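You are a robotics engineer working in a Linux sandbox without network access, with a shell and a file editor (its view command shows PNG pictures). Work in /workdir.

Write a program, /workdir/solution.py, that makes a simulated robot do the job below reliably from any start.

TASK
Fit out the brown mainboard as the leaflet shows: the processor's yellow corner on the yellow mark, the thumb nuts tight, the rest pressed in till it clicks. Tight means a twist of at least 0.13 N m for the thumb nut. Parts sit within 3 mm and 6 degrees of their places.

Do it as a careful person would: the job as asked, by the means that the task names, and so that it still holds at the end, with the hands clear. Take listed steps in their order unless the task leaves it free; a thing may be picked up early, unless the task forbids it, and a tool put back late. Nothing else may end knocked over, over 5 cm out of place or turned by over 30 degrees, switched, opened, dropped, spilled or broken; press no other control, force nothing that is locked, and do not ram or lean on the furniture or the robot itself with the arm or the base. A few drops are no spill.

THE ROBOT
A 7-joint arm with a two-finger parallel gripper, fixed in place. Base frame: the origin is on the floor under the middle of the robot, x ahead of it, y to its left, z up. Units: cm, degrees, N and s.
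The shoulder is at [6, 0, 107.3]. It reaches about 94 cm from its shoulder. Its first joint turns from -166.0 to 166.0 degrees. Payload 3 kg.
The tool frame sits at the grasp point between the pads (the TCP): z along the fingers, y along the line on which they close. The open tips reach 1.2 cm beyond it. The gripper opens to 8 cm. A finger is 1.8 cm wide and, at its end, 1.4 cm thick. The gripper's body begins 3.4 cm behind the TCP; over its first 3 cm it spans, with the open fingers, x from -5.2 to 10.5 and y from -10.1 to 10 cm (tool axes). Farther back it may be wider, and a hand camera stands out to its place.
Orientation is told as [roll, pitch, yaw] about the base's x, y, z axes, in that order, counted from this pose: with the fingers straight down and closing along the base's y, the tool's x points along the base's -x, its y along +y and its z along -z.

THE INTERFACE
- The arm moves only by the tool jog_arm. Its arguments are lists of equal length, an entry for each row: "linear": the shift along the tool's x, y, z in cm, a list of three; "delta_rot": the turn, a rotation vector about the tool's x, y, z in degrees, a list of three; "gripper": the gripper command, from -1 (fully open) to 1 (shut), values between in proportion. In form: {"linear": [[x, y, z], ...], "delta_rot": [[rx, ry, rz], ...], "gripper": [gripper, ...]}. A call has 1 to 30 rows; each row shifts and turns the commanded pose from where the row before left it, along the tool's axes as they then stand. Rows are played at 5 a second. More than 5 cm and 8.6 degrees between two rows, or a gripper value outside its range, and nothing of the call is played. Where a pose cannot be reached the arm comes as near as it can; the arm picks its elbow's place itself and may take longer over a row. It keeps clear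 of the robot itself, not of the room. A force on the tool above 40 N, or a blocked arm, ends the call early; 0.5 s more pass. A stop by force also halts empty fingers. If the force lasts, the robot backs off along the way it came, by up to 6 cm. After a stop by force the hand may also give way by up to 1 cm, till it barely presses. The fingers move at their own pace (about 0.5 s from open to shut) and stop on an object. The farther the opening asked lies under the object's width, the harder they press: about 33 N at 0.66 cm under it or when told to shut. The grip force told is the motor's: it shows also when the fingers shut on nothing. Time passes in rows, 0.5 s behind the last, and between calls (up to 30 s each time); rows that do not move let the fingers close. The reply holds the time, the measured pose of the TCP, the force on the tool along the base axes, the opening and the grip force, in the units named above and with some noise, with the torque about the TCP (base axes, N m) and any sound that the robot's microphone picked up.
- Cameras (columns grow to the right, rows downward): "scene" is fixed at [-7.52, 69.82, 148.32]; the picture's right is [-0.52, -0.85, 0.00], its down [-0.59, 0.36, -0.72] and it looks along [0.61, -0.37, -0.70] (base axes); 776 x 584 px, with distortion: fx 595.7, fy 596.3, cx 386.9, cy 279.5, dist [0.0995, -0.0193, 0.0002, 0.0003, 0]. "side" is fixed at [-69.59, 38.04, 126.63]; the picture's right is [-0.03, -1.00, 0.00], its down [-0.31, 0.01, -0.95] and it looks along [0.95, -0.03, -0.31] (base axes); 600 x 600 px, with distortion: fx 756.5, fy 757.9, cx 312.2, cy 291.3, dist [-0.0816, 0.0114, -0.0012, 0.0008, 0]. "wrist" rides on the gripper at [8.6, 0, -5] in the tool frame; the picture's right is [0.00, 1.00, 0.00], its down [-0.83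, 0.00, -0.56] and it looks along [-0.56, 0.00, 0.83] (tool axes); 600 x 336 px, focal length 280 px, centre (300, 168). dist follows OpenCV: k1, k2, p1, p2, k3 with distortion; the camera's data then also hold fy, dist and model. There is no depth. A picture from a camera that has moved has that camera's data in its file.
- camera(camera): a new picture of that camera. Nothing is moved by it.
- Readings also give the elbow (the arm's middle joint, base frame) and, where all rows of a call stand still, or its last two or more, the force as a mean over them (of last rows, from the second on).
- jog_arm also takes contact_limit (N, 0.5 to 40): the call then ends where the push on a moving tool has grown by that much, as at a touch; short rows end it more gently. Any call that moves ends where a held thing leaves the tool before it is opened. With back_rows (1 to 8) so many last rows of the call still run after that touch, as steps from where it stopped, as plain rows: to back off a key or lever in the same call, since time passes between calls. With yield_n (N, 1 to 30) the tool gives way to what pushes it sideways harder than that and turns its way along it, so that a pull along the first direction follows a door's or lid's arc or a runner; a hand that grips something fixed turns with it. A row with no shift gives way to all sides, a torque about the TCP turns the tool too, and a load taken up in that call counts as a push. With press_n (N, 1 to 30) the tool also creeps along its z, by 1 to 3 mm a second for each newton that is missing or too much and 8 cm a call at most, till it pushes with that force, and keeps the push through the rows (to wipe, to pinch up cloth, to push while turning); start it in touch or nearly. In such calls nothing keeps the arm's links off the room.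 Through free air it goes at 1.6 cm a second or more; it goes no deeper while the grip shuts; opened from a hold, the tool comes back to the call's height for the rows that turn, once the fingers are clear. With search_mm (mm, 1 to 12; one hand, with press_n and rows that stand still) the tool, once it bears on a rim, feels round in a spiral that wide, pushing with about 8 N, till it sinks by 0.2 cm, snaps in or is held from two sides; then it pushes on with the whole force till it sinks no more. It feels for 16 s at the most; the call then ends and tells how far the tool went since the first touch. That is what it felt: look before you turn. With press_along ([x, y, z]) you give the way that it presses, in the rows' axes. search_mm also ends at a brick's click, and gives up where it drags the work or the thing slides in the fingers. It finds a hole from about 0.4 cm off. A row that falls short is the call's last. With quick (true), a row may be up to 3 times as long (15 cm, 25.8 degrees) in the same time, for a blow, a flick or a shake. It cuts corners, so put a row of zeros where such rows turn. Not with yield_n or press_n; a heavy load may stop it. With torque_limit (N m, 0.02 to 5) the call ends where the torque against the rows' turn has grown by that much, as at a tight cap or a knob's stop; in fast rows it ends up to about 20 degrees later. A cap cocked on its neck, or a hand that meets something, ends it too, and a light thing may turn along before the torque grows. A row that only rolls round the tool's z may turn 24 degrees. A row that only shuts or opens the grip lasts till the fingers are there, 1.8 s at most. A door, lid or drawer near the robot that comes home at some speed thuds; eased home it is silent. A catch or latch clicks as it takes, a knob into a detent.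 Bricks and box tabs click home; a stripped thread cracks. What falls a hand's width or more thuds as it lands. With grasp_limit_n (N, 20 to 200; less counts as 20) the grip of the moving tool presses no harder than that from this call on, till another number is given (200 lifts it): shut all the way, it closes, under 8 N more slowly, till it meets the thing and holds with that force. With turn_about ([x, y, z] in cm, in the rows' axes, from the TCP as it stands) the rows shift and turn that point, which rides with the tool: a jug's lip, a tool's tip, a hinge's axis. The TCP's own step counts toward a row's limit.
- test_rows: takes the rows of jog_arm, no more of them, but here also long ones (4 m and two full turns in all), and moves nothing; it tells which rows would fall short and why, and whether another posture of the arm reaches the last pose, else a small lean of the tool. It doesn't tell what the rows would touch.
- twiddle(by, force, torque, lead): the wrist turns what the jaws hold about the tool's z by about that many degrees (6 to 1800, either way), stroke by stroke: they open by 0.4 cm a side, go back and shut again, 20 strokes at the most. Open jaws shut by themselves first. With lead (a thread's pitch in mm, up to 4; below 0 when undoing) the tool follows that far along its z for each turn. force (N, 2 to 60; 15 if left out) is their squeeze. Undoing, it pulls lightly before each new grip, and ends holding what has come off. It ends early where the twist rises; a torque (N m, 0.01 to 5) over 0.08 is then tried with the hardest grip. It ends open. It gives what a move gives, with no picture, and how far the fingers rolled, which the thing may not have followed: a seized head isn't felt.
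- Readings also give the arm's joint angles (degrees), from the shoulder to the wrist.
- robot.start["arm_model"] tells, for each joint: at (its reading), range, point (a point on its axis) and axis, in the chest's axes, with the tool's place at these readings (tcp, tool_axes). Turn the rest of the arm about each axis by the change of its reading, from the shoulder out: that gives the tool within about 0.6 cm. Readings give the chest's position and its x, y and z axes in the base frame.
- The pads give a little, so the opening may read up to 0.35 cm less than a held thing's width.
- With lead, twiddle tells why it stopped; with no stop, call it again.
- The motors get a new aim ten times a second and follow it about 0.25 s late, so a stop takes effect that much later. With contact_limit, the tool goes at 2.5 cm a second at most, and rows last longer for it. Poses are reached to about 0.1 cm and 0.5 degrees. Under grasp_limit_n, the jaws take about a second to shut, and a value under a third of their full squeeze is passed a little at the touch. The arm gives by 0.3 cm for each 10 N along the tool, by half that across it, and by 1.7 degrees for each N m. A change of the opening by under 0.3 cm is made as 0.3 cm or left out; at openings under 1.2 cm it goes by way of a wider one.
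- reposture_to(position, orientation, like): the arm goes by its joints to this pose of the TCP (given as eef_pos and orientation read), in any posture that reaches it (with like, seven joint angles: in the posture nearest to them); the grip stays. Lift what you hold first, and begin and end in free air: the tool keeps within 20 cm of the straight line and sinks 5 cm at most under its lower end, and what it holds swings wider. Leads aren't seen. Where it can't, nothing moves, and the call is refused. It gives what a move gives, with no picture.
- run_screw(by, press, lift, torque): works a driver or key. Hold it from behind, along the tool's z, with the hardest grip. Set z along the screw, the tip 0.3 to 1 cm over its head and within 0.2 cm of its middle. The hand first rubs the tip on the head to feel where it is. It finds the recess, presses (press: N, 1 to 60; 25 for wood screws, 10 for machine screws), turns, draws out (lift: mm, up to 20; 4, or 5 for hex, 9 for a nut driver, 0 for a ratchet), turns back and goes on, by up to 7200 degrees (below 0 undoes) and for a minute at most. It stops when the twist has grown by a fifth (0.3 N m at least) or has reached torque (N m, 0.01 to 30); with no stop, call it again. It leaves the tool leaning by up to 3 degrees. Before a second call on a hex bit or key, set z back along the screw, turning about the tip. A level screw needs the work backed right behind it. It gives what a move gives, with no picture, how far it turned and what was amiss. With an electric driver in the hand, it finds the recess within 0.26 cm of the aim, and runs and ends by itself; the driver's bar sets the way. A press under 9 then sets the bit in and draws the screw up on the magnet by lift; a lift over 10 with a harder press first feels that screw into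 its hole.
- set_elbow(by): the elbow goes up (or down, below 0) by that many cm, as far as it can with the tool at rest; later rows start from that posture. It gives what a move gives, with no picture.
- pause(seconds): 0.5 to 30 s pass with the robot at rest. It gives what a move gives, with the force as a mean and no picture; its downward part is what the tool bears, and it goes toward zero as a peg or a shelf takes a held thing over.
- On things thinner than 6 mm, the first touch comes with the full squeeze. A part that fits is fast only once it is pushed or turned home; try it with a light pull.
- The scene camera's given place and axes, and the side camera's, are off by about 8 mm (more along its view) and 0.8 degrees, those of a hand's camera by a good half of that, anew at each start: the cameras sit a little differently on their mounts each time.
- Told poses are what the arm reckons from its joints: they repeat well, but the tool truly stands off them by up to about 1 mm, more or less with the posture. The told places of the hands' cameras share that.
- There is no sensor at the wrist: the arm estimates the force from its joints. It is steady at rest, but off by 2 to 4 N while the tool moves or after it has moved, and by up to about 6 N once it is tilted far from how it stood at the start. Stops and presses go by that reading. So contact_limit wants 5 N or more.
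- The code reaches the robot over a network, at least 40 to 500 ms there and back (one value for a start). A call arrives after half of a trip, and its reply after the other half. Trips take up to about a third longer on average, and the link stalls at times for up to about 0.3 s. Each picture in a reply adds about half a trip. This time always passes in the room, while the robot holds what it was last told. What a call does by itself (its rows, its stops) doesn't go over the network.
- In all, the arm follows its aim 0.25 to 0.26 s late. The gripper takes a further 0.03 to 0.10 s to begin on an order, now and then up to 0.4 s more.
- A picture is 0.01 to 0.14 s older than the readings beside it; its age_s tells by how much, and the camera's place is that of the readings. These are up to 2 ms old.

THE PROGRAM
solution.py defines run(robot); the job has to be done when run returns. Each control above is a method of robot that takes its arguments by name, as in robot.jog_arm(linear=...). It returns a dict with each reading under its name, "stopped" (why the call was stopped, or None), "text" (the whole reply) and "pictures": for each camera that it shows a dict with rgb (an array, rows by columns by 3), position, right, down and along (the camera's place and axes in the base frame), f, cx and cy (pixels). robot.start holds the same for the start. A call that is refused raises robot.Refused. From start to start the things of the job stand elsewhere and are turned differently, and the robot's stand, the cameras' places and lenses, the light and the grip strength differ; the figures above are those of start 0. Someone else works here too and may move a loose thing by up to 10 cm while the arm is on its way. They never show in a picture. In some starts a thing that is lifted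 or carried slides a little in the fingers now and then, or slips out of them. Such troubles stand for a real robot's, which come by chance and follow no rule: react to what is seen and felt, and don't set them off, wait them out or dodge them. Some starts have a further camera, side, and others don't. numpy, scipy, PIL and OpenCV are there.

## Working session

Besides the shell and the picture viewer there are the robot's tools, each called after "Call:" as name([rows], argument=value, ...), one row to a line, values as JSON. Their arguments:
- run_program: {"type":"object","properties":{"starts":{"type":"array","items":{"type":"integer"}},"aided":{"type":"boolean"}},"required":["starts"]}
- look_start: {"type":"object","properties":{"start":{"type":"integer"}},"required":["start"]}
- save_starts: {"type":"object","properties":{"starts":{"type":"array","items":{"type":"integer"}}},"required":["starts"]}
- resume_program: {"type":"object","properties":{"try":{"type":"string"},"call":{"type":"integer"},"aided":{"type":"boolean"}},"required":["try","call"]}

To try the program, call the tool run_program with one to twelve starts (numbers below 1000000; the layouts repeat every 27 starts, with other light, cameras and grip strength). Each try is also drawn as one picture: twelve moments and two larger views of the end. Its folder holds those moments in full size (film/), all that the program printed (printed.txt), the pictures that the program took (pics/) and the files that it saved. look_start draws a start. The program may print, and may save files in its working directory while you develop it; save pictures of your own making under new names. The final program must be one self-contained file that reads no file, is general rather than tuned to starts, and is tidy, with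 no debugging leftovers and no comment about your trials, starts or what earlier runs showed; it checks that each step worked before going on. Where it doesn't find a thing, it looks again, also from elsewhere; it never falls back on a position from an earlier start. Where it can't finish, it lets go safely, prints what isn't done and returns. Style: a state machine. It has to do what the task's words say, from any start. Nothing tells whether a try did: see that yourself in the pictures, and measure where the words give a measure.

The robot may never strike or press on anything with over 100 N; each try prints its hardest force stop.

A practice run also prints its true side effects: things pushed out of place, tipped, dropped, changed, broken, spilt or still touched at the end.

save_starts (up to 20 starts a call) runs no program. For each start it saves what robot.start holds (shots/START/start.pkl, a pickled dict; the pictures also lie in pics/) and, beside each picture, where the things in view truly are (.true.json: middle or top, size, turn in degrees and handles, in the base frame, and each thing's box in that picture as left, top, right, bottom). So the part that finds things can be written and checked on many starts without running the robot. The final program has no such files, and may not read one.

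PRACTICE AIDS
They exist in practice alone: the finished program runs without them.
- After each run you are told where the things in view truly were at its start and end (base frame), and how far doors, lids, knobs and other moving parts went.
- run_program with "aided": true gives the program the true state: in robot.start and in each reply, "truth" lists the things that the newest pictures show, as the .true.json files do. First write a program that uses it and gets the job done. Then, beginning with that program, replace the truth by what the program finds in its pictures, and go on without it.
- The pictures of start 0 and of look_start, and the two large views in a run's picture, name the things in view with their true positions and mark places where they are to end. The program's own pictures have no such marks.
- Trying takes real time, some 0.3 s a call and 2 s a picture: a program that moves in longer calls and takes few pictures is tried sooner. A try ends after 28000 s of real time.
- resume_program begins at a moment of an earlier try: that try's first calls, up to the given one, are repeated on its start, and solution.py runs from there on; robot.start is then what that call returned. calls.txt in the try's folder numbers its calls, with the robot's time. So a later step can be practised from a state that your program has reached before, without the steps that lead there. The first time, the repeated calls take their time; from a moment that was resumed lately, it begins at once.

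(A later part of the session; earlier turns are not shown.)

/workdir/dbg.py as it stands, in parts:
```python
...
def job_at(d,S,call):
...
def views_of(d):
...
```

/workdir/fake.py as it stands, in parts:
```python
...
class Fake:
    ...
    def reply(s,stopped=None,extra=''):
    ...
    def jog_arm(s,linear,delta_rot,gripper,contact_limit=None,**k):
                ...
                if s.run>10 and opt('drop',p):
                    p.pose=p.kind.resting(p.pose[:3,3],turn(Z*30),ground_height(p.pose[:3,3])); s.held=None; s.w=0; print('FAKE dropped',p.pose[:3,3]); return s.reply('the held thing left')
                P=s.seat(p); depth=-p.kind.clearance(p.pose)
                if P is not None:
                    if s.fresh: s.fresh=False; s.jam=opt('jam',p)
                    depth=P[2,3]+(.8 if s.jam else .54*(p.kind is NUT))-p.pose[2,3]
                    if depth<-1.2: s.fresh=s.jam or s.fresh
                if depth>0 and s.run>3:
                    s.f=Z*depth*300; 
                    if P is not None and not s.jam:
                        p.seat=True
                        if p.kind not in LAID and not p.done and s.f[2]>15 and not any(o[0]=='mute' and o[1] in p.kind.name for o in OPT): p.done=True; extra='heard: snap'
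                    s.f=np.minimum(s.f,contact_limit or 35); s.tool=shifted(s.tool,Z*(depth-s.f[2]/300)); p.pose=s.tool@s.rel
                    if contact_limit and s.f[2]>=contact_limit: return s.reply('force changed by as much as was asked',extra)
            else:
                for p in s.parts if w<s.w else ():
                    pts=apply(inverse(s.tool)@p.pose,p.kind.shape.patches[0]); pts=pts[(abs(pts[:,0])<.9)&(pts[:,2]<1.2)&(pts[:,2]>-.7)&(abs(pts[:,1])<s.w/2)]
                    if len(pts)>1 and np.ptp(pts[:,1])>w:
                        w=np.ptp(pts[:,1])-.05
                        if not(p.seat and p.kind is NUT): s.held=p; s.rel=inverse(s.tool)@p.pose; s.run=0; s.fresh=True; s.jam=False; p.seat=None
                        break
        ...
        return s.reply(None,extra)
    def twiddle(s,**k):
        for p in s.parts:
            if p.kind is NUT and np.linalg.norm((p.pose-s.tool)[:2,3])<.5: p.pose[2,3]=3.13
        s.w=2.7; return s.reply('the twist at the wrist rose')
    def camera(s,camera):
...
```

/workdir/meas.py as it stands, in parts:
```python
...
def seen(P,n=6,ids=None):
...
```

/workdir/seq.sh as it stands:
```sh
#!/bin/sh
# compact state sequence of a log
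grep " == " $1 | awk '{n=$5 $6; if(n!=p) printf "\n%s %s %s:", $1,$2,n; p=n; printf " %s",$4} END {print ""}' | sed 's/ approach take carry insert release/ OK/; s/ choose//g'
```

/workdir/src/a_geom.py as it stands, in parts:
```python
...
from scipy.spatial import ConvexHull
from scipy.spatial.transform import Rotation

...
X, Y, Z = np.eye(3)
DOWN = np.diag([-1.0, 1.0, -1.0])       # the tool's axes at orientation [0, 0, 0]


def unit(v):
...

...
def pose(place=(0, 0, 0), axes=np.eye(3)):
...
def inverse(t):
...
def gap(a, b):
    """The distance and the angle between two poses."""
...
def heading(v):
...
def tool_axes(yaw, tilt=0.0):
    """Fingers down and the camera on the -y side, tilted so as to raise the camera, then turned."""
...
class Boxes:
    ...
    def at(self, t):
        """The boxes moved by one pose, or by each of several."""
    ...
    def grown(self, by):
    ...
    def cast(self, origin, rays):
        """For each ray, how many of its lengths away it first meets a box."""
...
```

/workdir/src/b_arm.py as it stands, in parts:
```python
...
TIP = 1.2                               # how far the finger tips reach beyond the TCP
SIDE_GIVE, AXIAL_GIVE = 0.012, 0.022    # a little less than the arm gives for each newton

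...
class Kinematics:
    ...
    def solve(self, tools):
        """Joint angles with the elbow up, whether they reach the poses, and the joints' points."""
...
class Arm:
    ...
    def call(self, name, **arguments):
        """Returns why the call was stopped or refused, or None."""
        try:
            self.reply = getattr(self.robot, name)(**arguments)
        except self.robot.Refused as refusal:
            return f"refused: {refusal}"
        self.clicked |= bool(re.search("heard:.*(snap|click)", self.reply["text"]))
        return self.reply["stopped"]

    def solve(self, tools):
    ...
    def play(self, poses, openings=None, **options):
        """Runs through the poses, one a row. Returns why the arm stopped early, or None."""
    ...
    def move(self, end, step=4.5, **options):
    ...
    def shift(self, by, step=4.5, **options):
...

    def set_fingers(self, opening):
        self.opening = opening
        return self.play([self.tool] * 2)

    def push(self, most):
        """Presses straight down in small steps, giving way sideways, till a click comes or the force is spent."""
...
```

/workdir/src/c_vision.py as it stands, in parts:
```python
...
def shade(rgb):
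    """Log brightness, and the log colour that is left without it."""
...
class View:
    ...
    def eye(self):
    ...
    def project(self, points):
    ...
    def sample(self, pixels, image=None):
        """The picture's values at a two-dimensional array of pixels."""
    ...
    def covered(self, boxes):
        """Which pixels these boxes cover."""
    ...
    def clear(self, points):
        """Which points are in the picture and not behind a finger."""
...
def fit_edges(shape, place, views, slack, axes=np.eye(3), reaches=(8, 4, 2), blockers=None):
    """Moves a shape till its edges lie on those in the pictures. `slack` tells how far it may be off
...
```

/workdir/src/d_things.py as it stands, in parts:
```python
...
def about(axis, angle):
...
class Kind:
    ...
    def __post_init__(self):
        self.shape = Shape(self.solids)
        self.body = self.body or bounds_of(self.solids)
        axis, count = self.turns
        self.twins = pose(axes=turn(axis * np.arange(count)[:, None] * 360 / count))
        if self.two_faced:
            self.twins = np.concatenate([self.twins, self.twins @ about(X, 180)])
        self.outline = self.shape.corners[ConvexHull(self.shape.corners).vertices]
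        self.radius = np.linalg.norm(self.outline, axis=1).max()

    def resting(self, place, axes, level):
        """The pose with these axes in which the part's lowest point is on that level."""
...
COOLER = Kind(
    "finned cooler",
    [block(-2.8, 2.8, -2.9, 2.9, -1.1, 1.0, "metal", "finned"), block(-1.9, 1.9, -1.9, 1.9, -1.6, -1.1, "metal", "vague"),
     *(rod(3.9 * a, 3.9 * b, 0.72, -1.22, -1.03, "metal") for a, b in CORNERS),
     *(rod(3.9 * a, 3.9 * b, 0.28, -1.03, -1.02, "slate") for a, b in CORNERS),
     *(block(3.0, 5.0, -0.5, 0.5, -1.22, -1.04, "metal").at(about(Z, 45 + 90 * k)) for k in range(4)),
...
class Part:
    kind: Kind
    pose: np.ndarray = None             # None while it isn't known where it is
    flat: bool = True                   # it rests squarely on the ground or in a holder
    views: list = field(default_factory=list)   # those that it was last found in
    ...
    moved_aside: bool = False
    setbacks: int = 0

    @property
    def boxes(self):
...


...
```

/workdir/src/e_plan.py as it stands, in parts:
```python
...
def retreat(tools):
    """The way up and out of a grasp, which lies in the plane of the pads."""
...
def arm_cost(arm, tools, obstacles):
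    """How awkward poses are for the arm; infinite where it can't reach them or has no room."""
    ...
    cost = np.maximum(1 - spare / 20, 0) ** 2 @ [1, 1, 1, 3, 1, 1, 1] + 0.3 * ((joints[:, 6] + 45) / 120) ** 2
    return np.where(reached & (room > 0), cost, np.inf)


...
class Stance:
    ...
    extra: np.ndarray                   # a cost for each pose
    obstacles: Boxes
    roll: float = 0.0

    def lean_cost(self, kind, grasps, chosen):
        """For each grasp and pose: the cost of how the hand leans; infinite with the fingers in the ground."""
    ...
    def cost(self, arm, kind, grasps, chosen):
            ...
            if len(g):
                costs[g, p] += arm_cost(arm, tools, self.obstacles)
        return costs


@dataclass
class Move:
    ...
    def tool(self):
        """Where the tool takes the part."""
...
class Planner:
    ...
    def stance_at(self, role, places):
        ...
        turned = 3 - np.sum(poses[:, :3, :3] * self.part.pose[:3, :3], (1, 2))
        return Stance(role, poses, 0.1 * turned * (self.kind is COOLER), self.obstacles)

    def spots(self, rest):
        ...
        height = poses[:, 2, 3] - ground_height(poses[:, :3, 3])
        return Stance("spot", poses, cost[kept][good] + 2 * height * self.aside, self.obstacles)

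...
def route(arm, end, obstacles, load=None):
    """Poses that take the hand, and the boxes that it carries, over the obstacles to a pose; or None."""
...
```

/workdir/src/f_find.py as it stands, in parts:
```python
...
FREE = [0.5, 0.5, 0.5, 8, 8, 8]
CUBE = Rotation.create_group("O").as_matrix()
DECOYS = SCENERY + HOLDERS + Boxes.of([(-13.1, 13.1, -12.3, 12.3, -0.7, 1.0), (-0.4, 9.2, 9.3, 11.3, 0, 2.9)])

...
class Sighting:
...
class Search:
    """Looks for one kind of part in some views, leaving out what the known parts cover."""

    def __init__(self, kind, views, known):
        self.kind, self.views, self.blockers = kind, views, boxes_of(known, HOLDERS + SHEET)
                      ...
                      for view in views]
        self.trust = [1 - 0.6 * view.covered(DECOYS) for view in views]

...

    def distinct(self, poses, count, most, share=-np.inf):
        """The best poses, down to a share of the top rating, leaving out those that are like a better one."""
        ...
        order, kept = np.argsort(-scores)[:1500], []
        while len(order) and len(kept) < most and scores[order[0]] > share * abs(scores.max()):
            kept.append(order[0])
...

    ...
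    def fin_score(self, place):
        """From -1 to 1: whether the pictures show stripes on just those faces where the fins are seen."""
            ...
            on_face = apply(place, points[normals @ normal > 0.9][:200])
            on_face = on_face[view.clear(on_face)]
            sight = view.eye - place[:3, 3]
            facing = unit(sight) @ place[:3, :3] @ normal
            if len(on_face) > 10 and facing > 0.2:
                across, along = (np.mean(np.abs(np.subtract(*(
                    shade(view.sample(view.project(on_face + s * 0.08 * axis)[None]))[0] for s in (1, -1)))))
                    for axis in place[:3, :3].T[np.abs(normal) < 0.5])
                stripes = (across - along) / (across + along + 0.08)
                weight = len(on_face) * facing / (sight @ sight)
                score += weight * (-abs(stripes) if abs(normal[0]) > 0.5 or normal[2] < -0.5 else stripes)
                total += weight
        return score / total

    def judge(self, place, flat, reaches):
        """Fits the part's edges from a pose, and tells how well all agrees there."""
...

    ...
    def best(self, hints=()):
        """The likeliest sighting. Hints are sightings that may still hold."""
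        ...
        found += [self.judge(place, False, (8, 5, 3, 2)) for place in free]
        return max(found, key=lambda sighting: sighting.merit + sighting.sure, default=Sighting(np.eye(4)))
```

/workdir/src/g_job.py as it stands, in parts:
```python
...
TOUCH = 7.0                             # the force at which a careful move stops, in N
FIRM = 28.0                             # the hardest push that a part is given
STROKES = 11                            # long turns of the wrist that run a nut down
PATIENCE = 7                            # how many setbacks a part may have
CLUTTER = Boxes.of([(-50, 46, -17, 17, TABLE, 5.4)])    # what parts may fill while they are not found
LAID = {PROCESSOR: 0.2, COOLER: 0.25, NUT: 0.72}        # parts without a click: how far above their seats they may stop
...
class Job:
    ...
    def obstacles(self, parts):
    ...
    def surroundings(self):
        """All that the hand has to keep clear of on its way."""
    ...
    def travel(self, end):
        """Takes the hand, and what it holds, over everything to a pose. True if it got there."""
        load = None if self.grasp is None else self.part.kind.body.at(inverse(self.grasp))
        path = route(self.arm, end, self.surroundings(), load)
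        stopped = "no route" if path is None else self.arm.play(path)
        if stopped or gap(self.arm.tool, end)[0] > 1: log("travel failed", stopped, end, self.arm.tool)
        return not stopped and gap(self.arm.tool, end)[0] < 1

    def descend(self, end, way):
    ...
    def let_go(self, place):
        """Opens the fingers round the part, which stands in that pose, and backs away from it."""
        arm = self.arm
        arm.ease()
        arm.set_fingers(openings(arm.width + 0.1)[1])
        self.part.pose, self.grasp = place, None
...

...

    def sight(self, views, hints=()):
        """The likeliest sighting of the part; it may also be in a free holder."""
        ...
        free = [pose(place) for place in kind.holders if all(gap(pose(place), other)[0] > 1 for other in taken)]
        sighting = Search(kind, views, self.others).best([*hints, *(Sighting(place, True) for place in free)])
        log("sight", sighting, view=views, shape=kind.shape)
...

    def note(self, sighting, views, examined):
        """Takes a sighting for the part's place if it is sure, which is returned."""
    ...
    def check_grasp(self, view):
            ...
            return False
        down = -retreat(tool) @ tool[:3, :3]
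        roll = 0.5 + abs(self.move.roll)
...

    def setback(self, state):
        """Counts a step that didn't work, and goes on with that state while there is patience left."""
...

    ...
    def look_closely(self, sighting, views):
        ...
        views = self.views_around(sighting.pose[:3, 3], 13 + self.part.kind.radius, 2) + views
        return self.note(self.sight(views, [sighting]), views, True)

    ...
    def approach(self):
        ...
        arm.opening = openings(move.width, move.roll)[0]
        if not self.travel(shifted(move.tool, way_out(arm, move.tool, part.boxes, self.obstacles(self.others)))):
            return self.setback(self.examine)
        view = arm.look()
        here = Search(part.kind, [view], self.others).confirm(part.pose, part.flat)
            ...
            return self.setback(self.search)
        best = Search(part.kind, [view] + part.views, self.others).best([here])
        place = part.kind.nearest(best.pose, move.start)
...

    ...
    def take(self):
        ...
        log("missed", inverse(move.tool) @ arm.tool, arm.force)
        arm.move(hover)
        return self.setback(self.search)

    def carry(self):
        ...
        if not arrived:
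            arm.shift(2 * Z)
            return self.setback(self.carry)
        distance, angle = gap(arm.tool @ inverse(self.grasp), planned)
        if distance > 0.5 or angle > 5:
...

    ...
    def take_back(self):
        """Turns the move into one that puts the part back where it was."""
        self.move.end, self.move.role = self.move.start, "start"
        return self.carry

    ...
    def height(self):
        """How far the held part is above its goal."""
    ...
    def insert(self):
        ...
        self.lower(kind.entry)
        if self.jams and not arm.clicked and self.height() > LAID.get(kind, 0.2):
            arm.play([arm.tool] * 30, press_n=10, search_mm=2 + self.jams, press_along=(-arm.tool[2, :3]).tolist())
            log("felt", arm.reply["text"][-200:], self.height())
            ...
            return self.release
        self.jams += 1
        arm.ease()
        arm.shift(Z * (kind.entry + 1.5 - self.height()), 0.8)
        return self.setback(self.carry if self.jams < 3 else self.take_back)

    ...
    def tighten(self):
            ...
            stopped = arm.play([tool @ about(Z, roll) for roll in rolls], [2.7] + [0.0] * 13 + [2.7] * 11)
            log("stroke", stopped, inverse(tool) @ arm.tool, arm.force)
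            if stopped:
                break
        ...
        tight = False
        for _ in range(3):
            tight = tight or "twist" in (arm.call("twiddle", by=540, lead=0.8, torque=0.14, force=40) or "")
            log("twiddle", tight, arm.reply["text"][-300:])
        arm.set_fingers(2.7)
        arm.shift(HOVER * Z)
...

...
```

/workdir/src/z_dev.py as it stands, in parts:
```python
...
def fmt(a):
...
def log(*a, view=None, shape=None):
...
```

```bash
cd /workdir && cat > ed.py <<'E'
def sub(f,a,b):
    f='/workdir/src/'+f; s=open(f).read(); assert s.count(a)==1,(f,s.count(a),a); open(f,'w').write(s.replace(a,b))
E
python - <<'E'
from ed import sub
# 1 fins
sub('f_find.py','''                across, along = (np.mean(np.abs(np.subtract(*(
                    shade(view.sample(view.project(on_face + s * 0.08 * axis)[None]))[0] for s in (1, -1)))))
                    for axis in place[:3, :3].T[np.abs(normal) < 0.5])
                stripes = (across - along) / (across + along + 0.08)
                weight = len(on_face) * facing / (sight @ sight)
                score += weight * (-abs(stripes) if abs(normal[0]) > 0.5 or normal[2] < -0.5 else stripes)
''','''                pairs = [[view.project(on_face + s * axis) for s in (0.08, -0.08)]
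                         for axis in place[:3, :3].T[np.abs(normal) < 0.5]]
                across, along = (np.abs(np.subtract(*shade(view.sample(np.array(pair)))[0])).mean() for pair in pairs)
                stripes = (across - along) / (across + along + 0.08)
                pixels = np.linalg.norm(np.subtract(*pairs[0]), axis=1).mean()
                least = np.clip(0.35 * (pixels - 1.2), 0, 0.3) * (1 - 0.5 * abs(normal[1]))     # if there are fins
                weight = len(on_face) * facing / (sight @ sight)
                score += weight * (least - abs(stripes) if abs(normal[0]) > 0.5 or normal[2] < -0.5 else stripes - least)
''')
sub('f_find.py','''            on_face = on_face[view.clear(on_face)]
''','''            on_face = on_face[view.clear(on_face) & (self.blockers.cast(view.eye, on_face - view.eye) > 0.99)]
''')
sub('f_find.py','''    def judge(self''','''    def by_fins(self, place, doubt=0.03):
        """Of the poses in which the part has this outline, the one that suits the fins that are seen."""
        if not self.kind.shape.finned.any():
            return place
        alike = self.kind.alike
        scores = [self.fin_score(t) + 0.05 * t[2, 2] for t in place @ alike] + doubt * (np.trace(alike, 0, 1, 2) > 3.9)
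        return place @ alike[np.argmax(scores)]

    def judge(self''')
sub('f_find.py','''        return max(found, key=lambda sighting: sighting.merit + sighting.sure, default=Sighting(np.eye(4)))''',
'''        best = max(found, key=lambda sighting: sighting.merit + sighting.sure, default=Sighting(np.eye(4)))
        return dataclasses.replace(best, pose=self.by_fins(best.pose))''')
sub('f_find.py','''CUBE = Rotation.create_group("O").as_matrix()
''','')
sub('a_geom.py','''orientation [0, 0, 0]
''','''orientation [0, 0, 0]
CUBE = Rotation.create_group("O").as_matrix()   # the turns that leave a cube as it is
''')
sub('d_things.py','''        self.radius = np.linalg.norm(self.outline, axis=1).max()
''','''        self.radius = np.linalg.norm(self.outline, axis=1).max()
        self.alike = pose(axes=[r for r in CUBE if cdist(self.outline @ r, self.outline).min(1).max() < 0.2])
''')
sub('a_geom.py','from scipy.spatial.transform','from scipy.spatial.distance import cdist\nfrom scipy.spatial.transform')
sub('f_find.py','most, share=-np.inf)','most, share=-1e6)')
sub('f_find.py','scores[order[0]] > share * abs(scores.max())','scores[order[0]] > share * (abs(scores.max()) + 1e-3)')
# 2 posture
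sub('b_arm.py','''        return self.reply["stopped"]
''','''        return self.reply["stopped"] or (SHORT if SHORT in self.reply["text"] else None)
''')
sub('b_arm.py','''SIDE_GIVE, AXIAL''','''SHORT = "out of reach"                  # how a reply tells that a row fell short
SIDE_GIVE, AXIAL''')
sub('b_arm.py','''    def set_fingers(self''','''    def unwind(self, home):
        """Raises the tool to the height of a pose, and goes there by the joints, into the arm's plain posture."""
        for _ in range(8):
            if self.tool[2, 3] < home[2, 3] - 1:
                self.shift(Z * (home - self.tool)[2, 3])
        if self.tool[2, 3] > home[2, 3] - 8:
            aim = self.frame @ home
            angles = Rotation.from_matrix(aim[:3, :3] @ DOWN.T).as_euler("xyz", degrees=True)
            self.call("reposture_to", position=aim[:3, 3].tolist(), orientation=angles.tolist(),
                      like=self.solve(home)[0][0].tolist())

    def set_fingers(self''')
sub('e_plan.py','''    return np.where(reached & (room > 0), cost, np.inf)''','''    cost += np.clip((22 - joints[:, 5]) / 12, 0, 3)     # a straight wrist may turn over
    return np.where(reached & (room > 0), cost, np.inf)''')
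sub('g_job.py','''        path = route(self.arm, end, self.surroundings(), load)
        stopped = "no route" if path is None else self.arm.play(path)
        if stopped or gap(self.arm.tool, end)[0] > 1: log("travel failed", stopped, end, self.arm.tool)
        return not stopped and gap(self.arm.tool, end)[0] < 1
''','''        for again in (False, True):
            if again:
                outward = unit(-arm.shoulder * [1, 1, 0])
                arm.unwind(pose(arm.shoulder * [1, 1, 0] + 42 * outward + 30 * Z, tool_axes(heading(outward) - 45)))
            path = route(arm, end, self.surroundings(), load)
            stopped = SHORT if path is None else arm.play(path)
            if stopped or gap(arm.tool, end)[0] > 1: log("travel failed", path is None, stopped, end, arm.tool, arm.reply["joint angles"])
            if stopped != SHORT:
                break
        return not stopped and gap(arm.tool, end)[0] < 1
''')
sub('g_job.py','''        load = None if self.grasp is None else self.part.kind.body.at(inverse(self.grasp))
''','''        arm = self.arm
        load = None if self.grasp is None else self.part.kind.body.at(inverse(self.grasp))
''')
# failed poses
sub('d_things.py','''    setbacks: int = 0
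''','''    setbacks: int = 0
    failed: list = field(default_factory=list)  # poses of the tool that haven't worked with it
''')
sub('e_plan.py','''    obstacles: Boxes
    roll: float = 0.0
''','''    obstacles: Boxes
    failed: list                        # poses of the tool that are better avoided
    roll: float = 0.0
''')
sub('e_plan.py','''                costs[g, p] += arm_cost(arm, tools, self.obstacles)
''','''                costs[g, p] += arm_cost(arm, tools, self.obstacles)
            for failed in self.failed:
                unlike = np.linalg.norm((tools - failed)[:, :3] * [3, 3, 3, 0.7], axis=(1, 2))
                costs[g, p] += 2.5 * np.exp(-unlike ** 2)
''')
sub('e_plan.py','(self.kind is COOLER), self.obstacles)','(self.kind is COOLER), self.obstacles, self.part.failed)')
sub('e_plan.py','self.aside, self.obstacles)','self.aside, self.obstacles, self.part.failed)')
sub('g_job.py','''self.obstacles(self.others)))):
            return self.setback(self.examine)''','''self.obstacles(self.others)))):
            part.failed.append(move.tool)
            return self.setback(self.examine)''')
sub('g_job.py','''        arm.move(hover)
''','''        part.failed.append(move.tool)
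        arm.move(hover)
''')
sub('g_job.py','''            arm.shift(2 * Z)
            return self.setback(self.carry)
''','''            self.jams += 1
            arm.shift(2 * Z)
            return self.setback(self.carry if self.jams < 2 else self.take_back)
''')
sub('g_job.py','''        self.move.end, self.move.role = self.move.start, "start"
''','''        self.part.failed.append(self.move.end @ self.move.grasp)
        self.move.end, self.move.role = self.move.start, "start"
''')
# 3 laid parts
sub('g_job.py','''        if self.jams and not arm.clicked and self.height() > LAID.get(kind, 0.2):
''','''        arm.push(GENTLE)
        if self.jams and not arm.clicked and self.height() > LAID.get(kind, kind.entry - 0.2):
''')
sub('g_job.py','FIRM = 28.0 ','GENTLE = 4.0                            # the push that shows how deep a part goes by itself\nFIRM = 28.0 ')
# 4 in hand
a=open('src/g_job.py').read(); i=a.index('        down = -retreat(tool)'); j=a.index('    def setback')
sub('g_job.py',a[i:j],'''        expected = tool @ inverse(self.grasp)
        fit = fit_edges(kind.shape, expected, [view], [0.15, 0.08, 0.1, 0.3, 0.3, 0.3], tool[:3, :3])
        first = fit
        if fit.support < 0.8:
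            down, slack = -retreat(tool) @ tool[:3, :3], [0.3, 0.08, 0.3, 0.5 + abs(self.move.roll), 6, 0.5]
            rivals = [(fit.support + 0.2, fit)]
            for slide, angle in itertools.product(np.r_[np.outer([0, 0.5, 1.1], down), [0.6 * X, -0.6 * X]], TWISTS):
                change = pose(0.5 * Z + slide) @ about(Y, angle) @ pose(-0.5 * Z)
                rival = fit_edges(kind.shape, tool @ change @ inverse(self.grasp), [view], slack, tool[:3, :3])
                doubt = np.dot(gap(rival.pose, expected), [0.03, 0.004]) + 0.1 * (rival.count < 0.6 * fit.count)
                rivals.append((rival.support - doubt, rival))
            fit = max(rivals, key=lambda entry: entry[0])[1]
        log("in hand", fit, expected, int(fit is not first), first.support, arm.width, view=view, shape=kind.shape)
        if fit.support > 0.3:
            self.grasp = inverse(Search(kind, [view], []).by_fins(fit.pose, 0.25)) @ tool
        return True

''')
sub('g_job.py','PATIENCE = 7 ','TWISTS = (0, 9, -9, 20, -20, 35, -35)   # how far a part may have turned in the fingers\nPATIENCE = 7 ')
# 5 nuts
sub('g_job.py','STROKES = 11 ','STROKES = 9  ')
sub('g_job.py','''        for _ in range(3):
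            tight = tight or "twist" in (arm.call("twiddle", by=540, lead=0.8, torque=0.14, force=40) or "")
            log("twiddle", tight, arm.reply["text"][-300:])
''','''        for torque in TORQUES:
            tight = tight or "torque asked for" in (arm.call("twiddle", by=900, lead=0.8, torque=torque, force=40) or "")
            log("twiddle", torque, tight, arm.reply["text"][-130:])
''')
sub('g_job.py','PATIENCE = 7 ','TORQUES = (0.16, 0.15, 0.14, 0.14)      # the twists that it is then tried with, in N m\nPATIENCE = 7 ')
sub('g_job.py','''            log("stroke", stopped, inverse(tool) @ arm.tool, arm.force)
''','')
E
./build.sh && cat > t26.py <<'E'
from dbg import *
d='runs/015_start0'; V=views_of(d); job=job_at(d,0,62); part=job.part=job.parts[2]; P=part.pose; print(sorted(V)[:24])
sv=[V[c] for c in V if 14<c<=27]
for name,views in (('survey',sv),('hover',[V[64]]),('both',sv+[V[64]])):
    S=Search(part.kind,views,job.others); print(name,[round(S.fin_score(t),2) for t in P@part.kind.alike],[t[:3,2].round(1) for t in P@part.kind.alike],fmt(S.best()))
for S_ in (5,3,12,9,14):
    d=f'runs/015_start{S_}'; V=views_of(d); job=job_at(d,S_,27); sv=[V[c] for c in V if 14<c<=27]
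    for job.part in job.parts:
        k=job.part.kind
        if k.shape.finned.any():
            S=Search(k,sv,job.others); o=np.argsort(-np.trace(k.alike,0,1,2)); print(S_,k.name,np.array([S.fin_score(t) for t in job.part.pose@k.alike[o]]))
E
OMP_NUM_THREADS=1 python t26.py
```

```text
1995 solution.py
[3, 5, 7, 9, 11, 13, 15, 17, 19, 21, 23, 25, 27, 29, 36, 42, 44, 51, 64, 71, 73, 79, 82, 89]
survey [np.float64(-0.02), np.float64(-0.01), np.float64(0.07), np.float64(0.07)] [array([-1. ,  0.1,  0. ]), array([-1. ,  0.1,  0. ]), array([ 1. , -0.1, -0. ]), array([ 1. , -0.1, -0. ])] [sup 0.29 col 0.19 m 1.04 flat UNSURE at [-31.3   0.1  -0.6] up [-0.  0. -1.]]
hover [np.float64(0.05), np.float64(0.02), np.float64(0.24), np.float64(0.22)] [array([-1. ,  0.1,  0. ]), array([-1. ,  0.1,  0. ]), array([ 1. , -0.1, -0. ]), array([ 1. , -0.1, -0. ])] [sup 0.92 col 0.61 m 1.74 flat  at [-42.5   3.   -2.3] up [ 1.  0. -0.]]
both [np.float64(0.03), np.float64(0.01), np.float64(0.2), np.float64(0.18)] [array([-1. ,  0.1,  0. ]), array([-1. ,  0.1,  0. ]), array([ 1. , -0.1, -0. ]), array([ 1. , -0.1, -0. ])] [sup 0.60 col 0.07 m 1.36 flat UNSURE at [-42.5   3.   -2.3] up [-1.  0. -0.]]
5 square heat sink [ 0.22 -0.53 -0.56 -0.22  0.21 -0.17 -0.26 -0.23]
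5 narrow heat sink [ 0.1  -0.06 -0.06  0.12]
5 finned cooler [ 0.25 -0.54 -0.52  0.24]
3 square heat sink [ 0.04 -0.39 -0.4  -0.07  0.04 -0.08 -0.05 -0.06]
3 narrow heat sink [ 0.22 -0.17 -0.17  0.21]
3 finned cooler [ 0.22 -0.5  -0.52  0.21]
12 square heat sink [ 0.16 -0.5  -0.5  -0.12  0.11 -0.1  -0.17 -0.16]
12 narrow heat sink [ 0.07 -0.2  -0.18  0.05]
12 finned cooler [ 0.11 -0.34 -0.36  0.11]
9 square heat sink [ 0.05 -0.31 -0.3  -0.08  0.07 -0.09 -0.11 -0.11]
9 narrow heat sink [ 0.05 -0.05 -0.07  0.07]
9 finned cooler [ 0.17 -0.4  -0.4   0.2 ]
14 square heat sink [ 0.1  -0.3  -0.28 -0.1   0.1  -0.1  -0.11 -0.12]
14 narrow heat sink [ 0.25 -0.21 -0.2   0.23]
14 finned cooler [ 0.15 -0.38 -0.4   0.14]Traceback (most recent call last):
  File "<stdin>", line 50, in <module>
  File "/workdir/ed.py", line 2, in sub
    f='/workdir/src/'+f; s=open(f).read(); assert s.count(a)==1,(f,s.count(a),a); open(f,'w').write(s.replace(a,b))
                                                  ^^^^^^^^^^^^^
AssertionError: ('/workdir/src/b_arm.py', 2, 'SIDE_GIVE, AXIAL')
```

```bash
cd /workdir && python - <<'E'
from ed import sub
sub('b_arm.py','''SIDE_GIVE, AXIAL_GIVE = ''','''SHORT = "out of reach"                  # how a reply tells that a row fell short
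SIDE_GIVE, AXIAL_GIVE = ''')
sub('b_arm.py','''    def set_fingers(self''','''    def unwind(self, home):
        """Raises the tool to the height of a pose, and goes there by the joints, into the arm's plain posture."""
        for _ in range(8):
            if self.tool[2, 3] < home[2, 3] - 1:
                self.shift(Z * (home - self.tool)[2, 3])
        if self.tool[2, 3] > home[2, 3] - 8:
            aim = self.frame @ home
            angles = Rotation.from_matrix(aim[:3, :3] @ DOWN.T).as_euler("xyz", degrees=True)
            self.call("reposture_to", position=aim[:3, 3].tolist(), orientation=angles.tolist(),
                      like=self.solve(home)[0][0].tolist())

    def set_fingers(self''')
sub('e_plan.py','''    return np.where(reached & (room > 0), cost, np.inf)''','''    cost += np.clip((22 - joints[:, 5]) / 12, 0, 3)     # a straight wrist may turn over
    return np.where(reached & (room > 0), cost, np.inf)''')
sub('g_job.py','''        path = route(self.arm, end, self.surroundings(), load)
        stopped = "no route" if path is None else self.arm.play(path)
        if stopped or gap(self.arm.tool, end)[0] > 1: log("travel failed", stopped, end, self.arm.tool)
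        return not stopped and gap(self.arm.tool, end)[0] < 1
''','''        for again in (False, True):
            if again:
                outward = unit(-arm.shoulder * [1, 1, 0])
                arm.unwind(pose(arm.shoulder * [1, 1, 0] + 42 * outward + 30 * Z, tool_axes(heading(outward) - 45)))
            path = route(arm, end, self.surroundings(), load)
            stopped = SHORT if path is None else arm.play(path)
            if stopped or gap(arm.tool, end)[0] > 1: log("travel failed", path is None, stopped, end, arm.tool, arm.reply["joint angles"])
            if stopped != SHORT:
                break
        return not stopped and gap(arm.tool, end)[0] < 1
''')
sub('g_job.py','''        load = None if self.grasp is None else self.part.kind.body.at(inverse(self.grasp))
''','''        arm = self.arm
        load = None if self.grasp is None else self.part.kind.body.at(inverse(self.grasp))
''')
# failed poses
sub('d_things.py','''    setbacks: int = 0
''','''    setbacks: int = 0
    failed: list = field(default_factory=list)  # poses of the tool that haven't worked with it
''')
sub('e_plan.py','''    obstacles: Boxes
    roll: float = 0.0
''','''    obstacles: Boxes
    failed: list                        # poses of the tool that are better avoided
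    roll: float = 0.0
''')
sub('e_plan.py','''                costs[g, p] += arm_cost(arm, tools, self.obstacles)
''','''                costs[g, p] += arm_cost(arm, tools, self.obstacles)
            for failed in self.failed:
                unlike = np.linalg.norm((tools - failed)[:, :3] * [3, 3, 3, 0.7], axis=(1, 2))
                costs[g, p] += 2.5 * np.exp(-unlike ** 2)
''')
sub('e_plan.py','(self.kind is COOLER), self.obstacles)','(self.kind is COOLER), self.obstacles, self.part.failed)')
sub('e_plan.py','self.aside, self.obstacles)','self.aside, self.obstacles, self.part.failed)')
sub('g_job.py','''self.obstacles(self.others)))):
            return self.setback(self.examine)''','''self.obstacles(self.others)))):
            part.failed.append(move.tool)
            return self.setback(self.examine)''')
sub('g_job.py','''        arm.move(hover)
''','''        part.failed.append(move.tool)
        arm.move(hover)
''')
sub('g_job.py','''            arm.shift(2 * Z)
            return self.setback(self.carry)
''','''            self.jams += 1
            arm.shift(2 * Z)
            return self.setback(self.carry if self.jams < 2 else self.take_back)
''')
sub('g_job.py','''        self.move.end, self.move.role = self.move.start, "start"
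''','''        self.part.failed.append(self.move.end @ self.move.grasp)
        self.move.end, self.move.role = self.move.start, "start"
''')
# 3 laid parts
sub('g_job.py','''        if self.jams and not arm.clicked and self.height() > LAID.get(kind, 0.2):
''','''        arm.push(GENTLE)
        if self.jams and not arm.clicked and self.height() > LAID.get(kind, kind.entry - 0.2):
''')
sub('g_job.py','FIRM = 28.0 ','GENTLE = 4.0                            # the push that shows how deep a part goes by itself\nFIRM = 28.0 ')
# 4 in hand
a=open('src/g_job.py').read(); i=a.index('        down = -retreat(tool)'); j=a.index('    def setback')
sub('g_job.py',a[i:j],'''        expected = tool @ inverse(self.grasp)
        fit = fit_edges(kind.shape, expected, [view], [0.15, 0.08, 0.1, 0.3, 0.3, 0.3], tool[:3, :3])
        first = fit
        if fit.support < 0.8:
            down, slack = -retreat(tool) @ tool[:3, :3], [0.3, 0.08, 0.3, 0.5 + abs(self.move.roll), 6, 0.5]
            rivals = [(fit.support + 0.2, fit)]
            for slide, angle in itertools.product(np.r_[np.outer([0, 0.5, 1.1], down), [0.6 * X, -0.6 * X]], TWISTS):
                change = pose(0.5 * Z + slide) @ about(Y, angle) @ pose(-0.5 * Z)
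                rival = fit_edges(kind.shape, tool @ change @ inverse(self.grasp), [view], slack, tool[:3, :3])
                doubt = np.dot(gap(rival.pose, expected), [0.03, 0.004]) + 0.1 * (rival.count < 0.6 * fit.count)
                rivals.append((rival.support - doubt, rival))
            fit = max(rivals, key=lambda entry: entry[0])[1]
        log("in hand", fit, expected, int(fit is not first), first.support, arm.width, view=view, shape=kind.shape)
        if fit.support > 0.3:
            self.grasp = inverse(Search(kind, [view], []).by_fins(fit.pose, 0.25)) @ tool
        return True

''')
sub('g_job.py','PATIENCE = 7 ','TWISTS = (0, 9, -9, 20, -20, 35, -35)   # how far a part may have turned in the fingers\nPATIENCE = 7 ')
# 5 nuts
sub('g_job.py','STROKES = 11 ','STROKES = 9  ')
sub('g_job.py','''        for _ in range(3):
            tight = tight or "twist" in (arm.call("twiddle", by=540, lead=0.8, torque=0.14, force=40) or "")
            log("twiddle", tight, arm.reply["text"][-300:])
''','''        for torque in TORQUES:
            tight = tight or "torque asked for" in (arm.call("twiddle", by=900, lead=0.8, torque=torque, force=40) or "")
            log("twiddle", torque, tight, arm.reply["text"][-130:])
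''')
sub('g_job.py','PATIENCE = 7 ','TORQUES = (0.16, 0.15, 0.14, 0.14)      # the twists that it is then tried with, in N m\nPATIENCE = 7 ')
sub('g_job.py','''            log("stroke", stopped, inverse(tool) @ arm.tool, arm.force)
''','')
# near
sub('f_find.py','''leaving out what the known parts cover."""

    def __init__(self, kind, views, known):''','''leaving out what the known parts cover. With old
    views, which may show parts that have gone since, it keeps near a pose."""

    def __init__(self, kind, views, known, near=None):''')
sub('f_find.py','''        self.trust = [''','''        if near is not None:
            around = kind.body.grown(1 + 0.5 * kind.radius).at(near)
            self.masks = [mask * view.covered(around) for mask, view in zip(self.masks, views)]
        self.trust = [''')
sub('g_job.py','Search(part.kind, [view] + part.views, self.others).best([here])','Search(part.kind, [view] + part.views, self.others, here.pose).best([here])')
sub('g_job.py','def sight(self, views, hints=()):','def sight(self, views, hints=(), near=None):')
sub('g_job.py','Search(kind, views, self.others).best([*hints','Search(kind, views, self.others, near).best([*hints')
sub('g_job.py','''        return self.note(self.sight(views, [sighting]), views, True)''','''        return self.note(self.sight(views, [sighting], self.part.pose), views, True)''')
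E
./build.sh; python - <<'E'
s=open('fake.py').read()
s=s.replace("'the twist at the wrist rose'","'the twist at the wrist rose to the torque asked for'").replace("    def twiddle(","    def reposture_to(s,position,orientation,like):\n        s.tool=inverse(s.frame)@pose(position,Rotation.from_euler('xyz',orientation,degrees=True).as_matrix()@DOWN); print('FAKE reposture',np.round(like)); return s.reply()\n    def twiddle(")
s=s.replace("depth*300","depth*100").replace("s.f[2]/300","s.f[2]/100")
open('fake.py','w').write(s)
E
export OMP_NUM_THREADS=1; (timeout 570 python fake.py 0 jam=memory mute=fan > /tmp/f3.txt 2>&1 &  timeout 570 python fake.py 12 slide=drive > /tmp/f12.txt 2>&1; wait); cat /tmp/f3.txt /tmp/f12.txt; for s in 0 12; do sh seq.sh /tmp/fake$s/log.txt | grep -v ": OK$" | sed 's/approach take carry insert release/OK/g'; grep "travel failed" /tmp/fake$s/log.txt | cut -c1-200 | head -4; done
```

```text
2034 solution.py
The board is fitted out.
real 139 setbacks [('memory stick', 1)]
0 clock 700 unseated [] unused []
FAKE slid
The board is fitted out.
real 149 setbacks [('blue drive', 1)]
12 clock 683 unseated [] unused []
 find_board calibrate survey
27 t43 networkcard:
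58 t86 narrowheat: approach take carry set_down OK
136 t201 thumbnut: OK tighten OK tighten OK tighten OK tighten
272 t542 orangefan: OK press
292 t570 memorystick: OK OK search OK
364 t670 networkcard: OK finish
 find_board calibrate survey
27 t45 networkcard:
88 t128 bluedrive: approach take carry carry insert release
121 t173 thumbnut: OK tighten OK tighten OK tighten OK tighten
272 t535 memorystick: OK OK
302 t578 graphicscard: examine approach take carry set_down OK
338 t633 networkcard: examine approach take carry set_down OK finish
```

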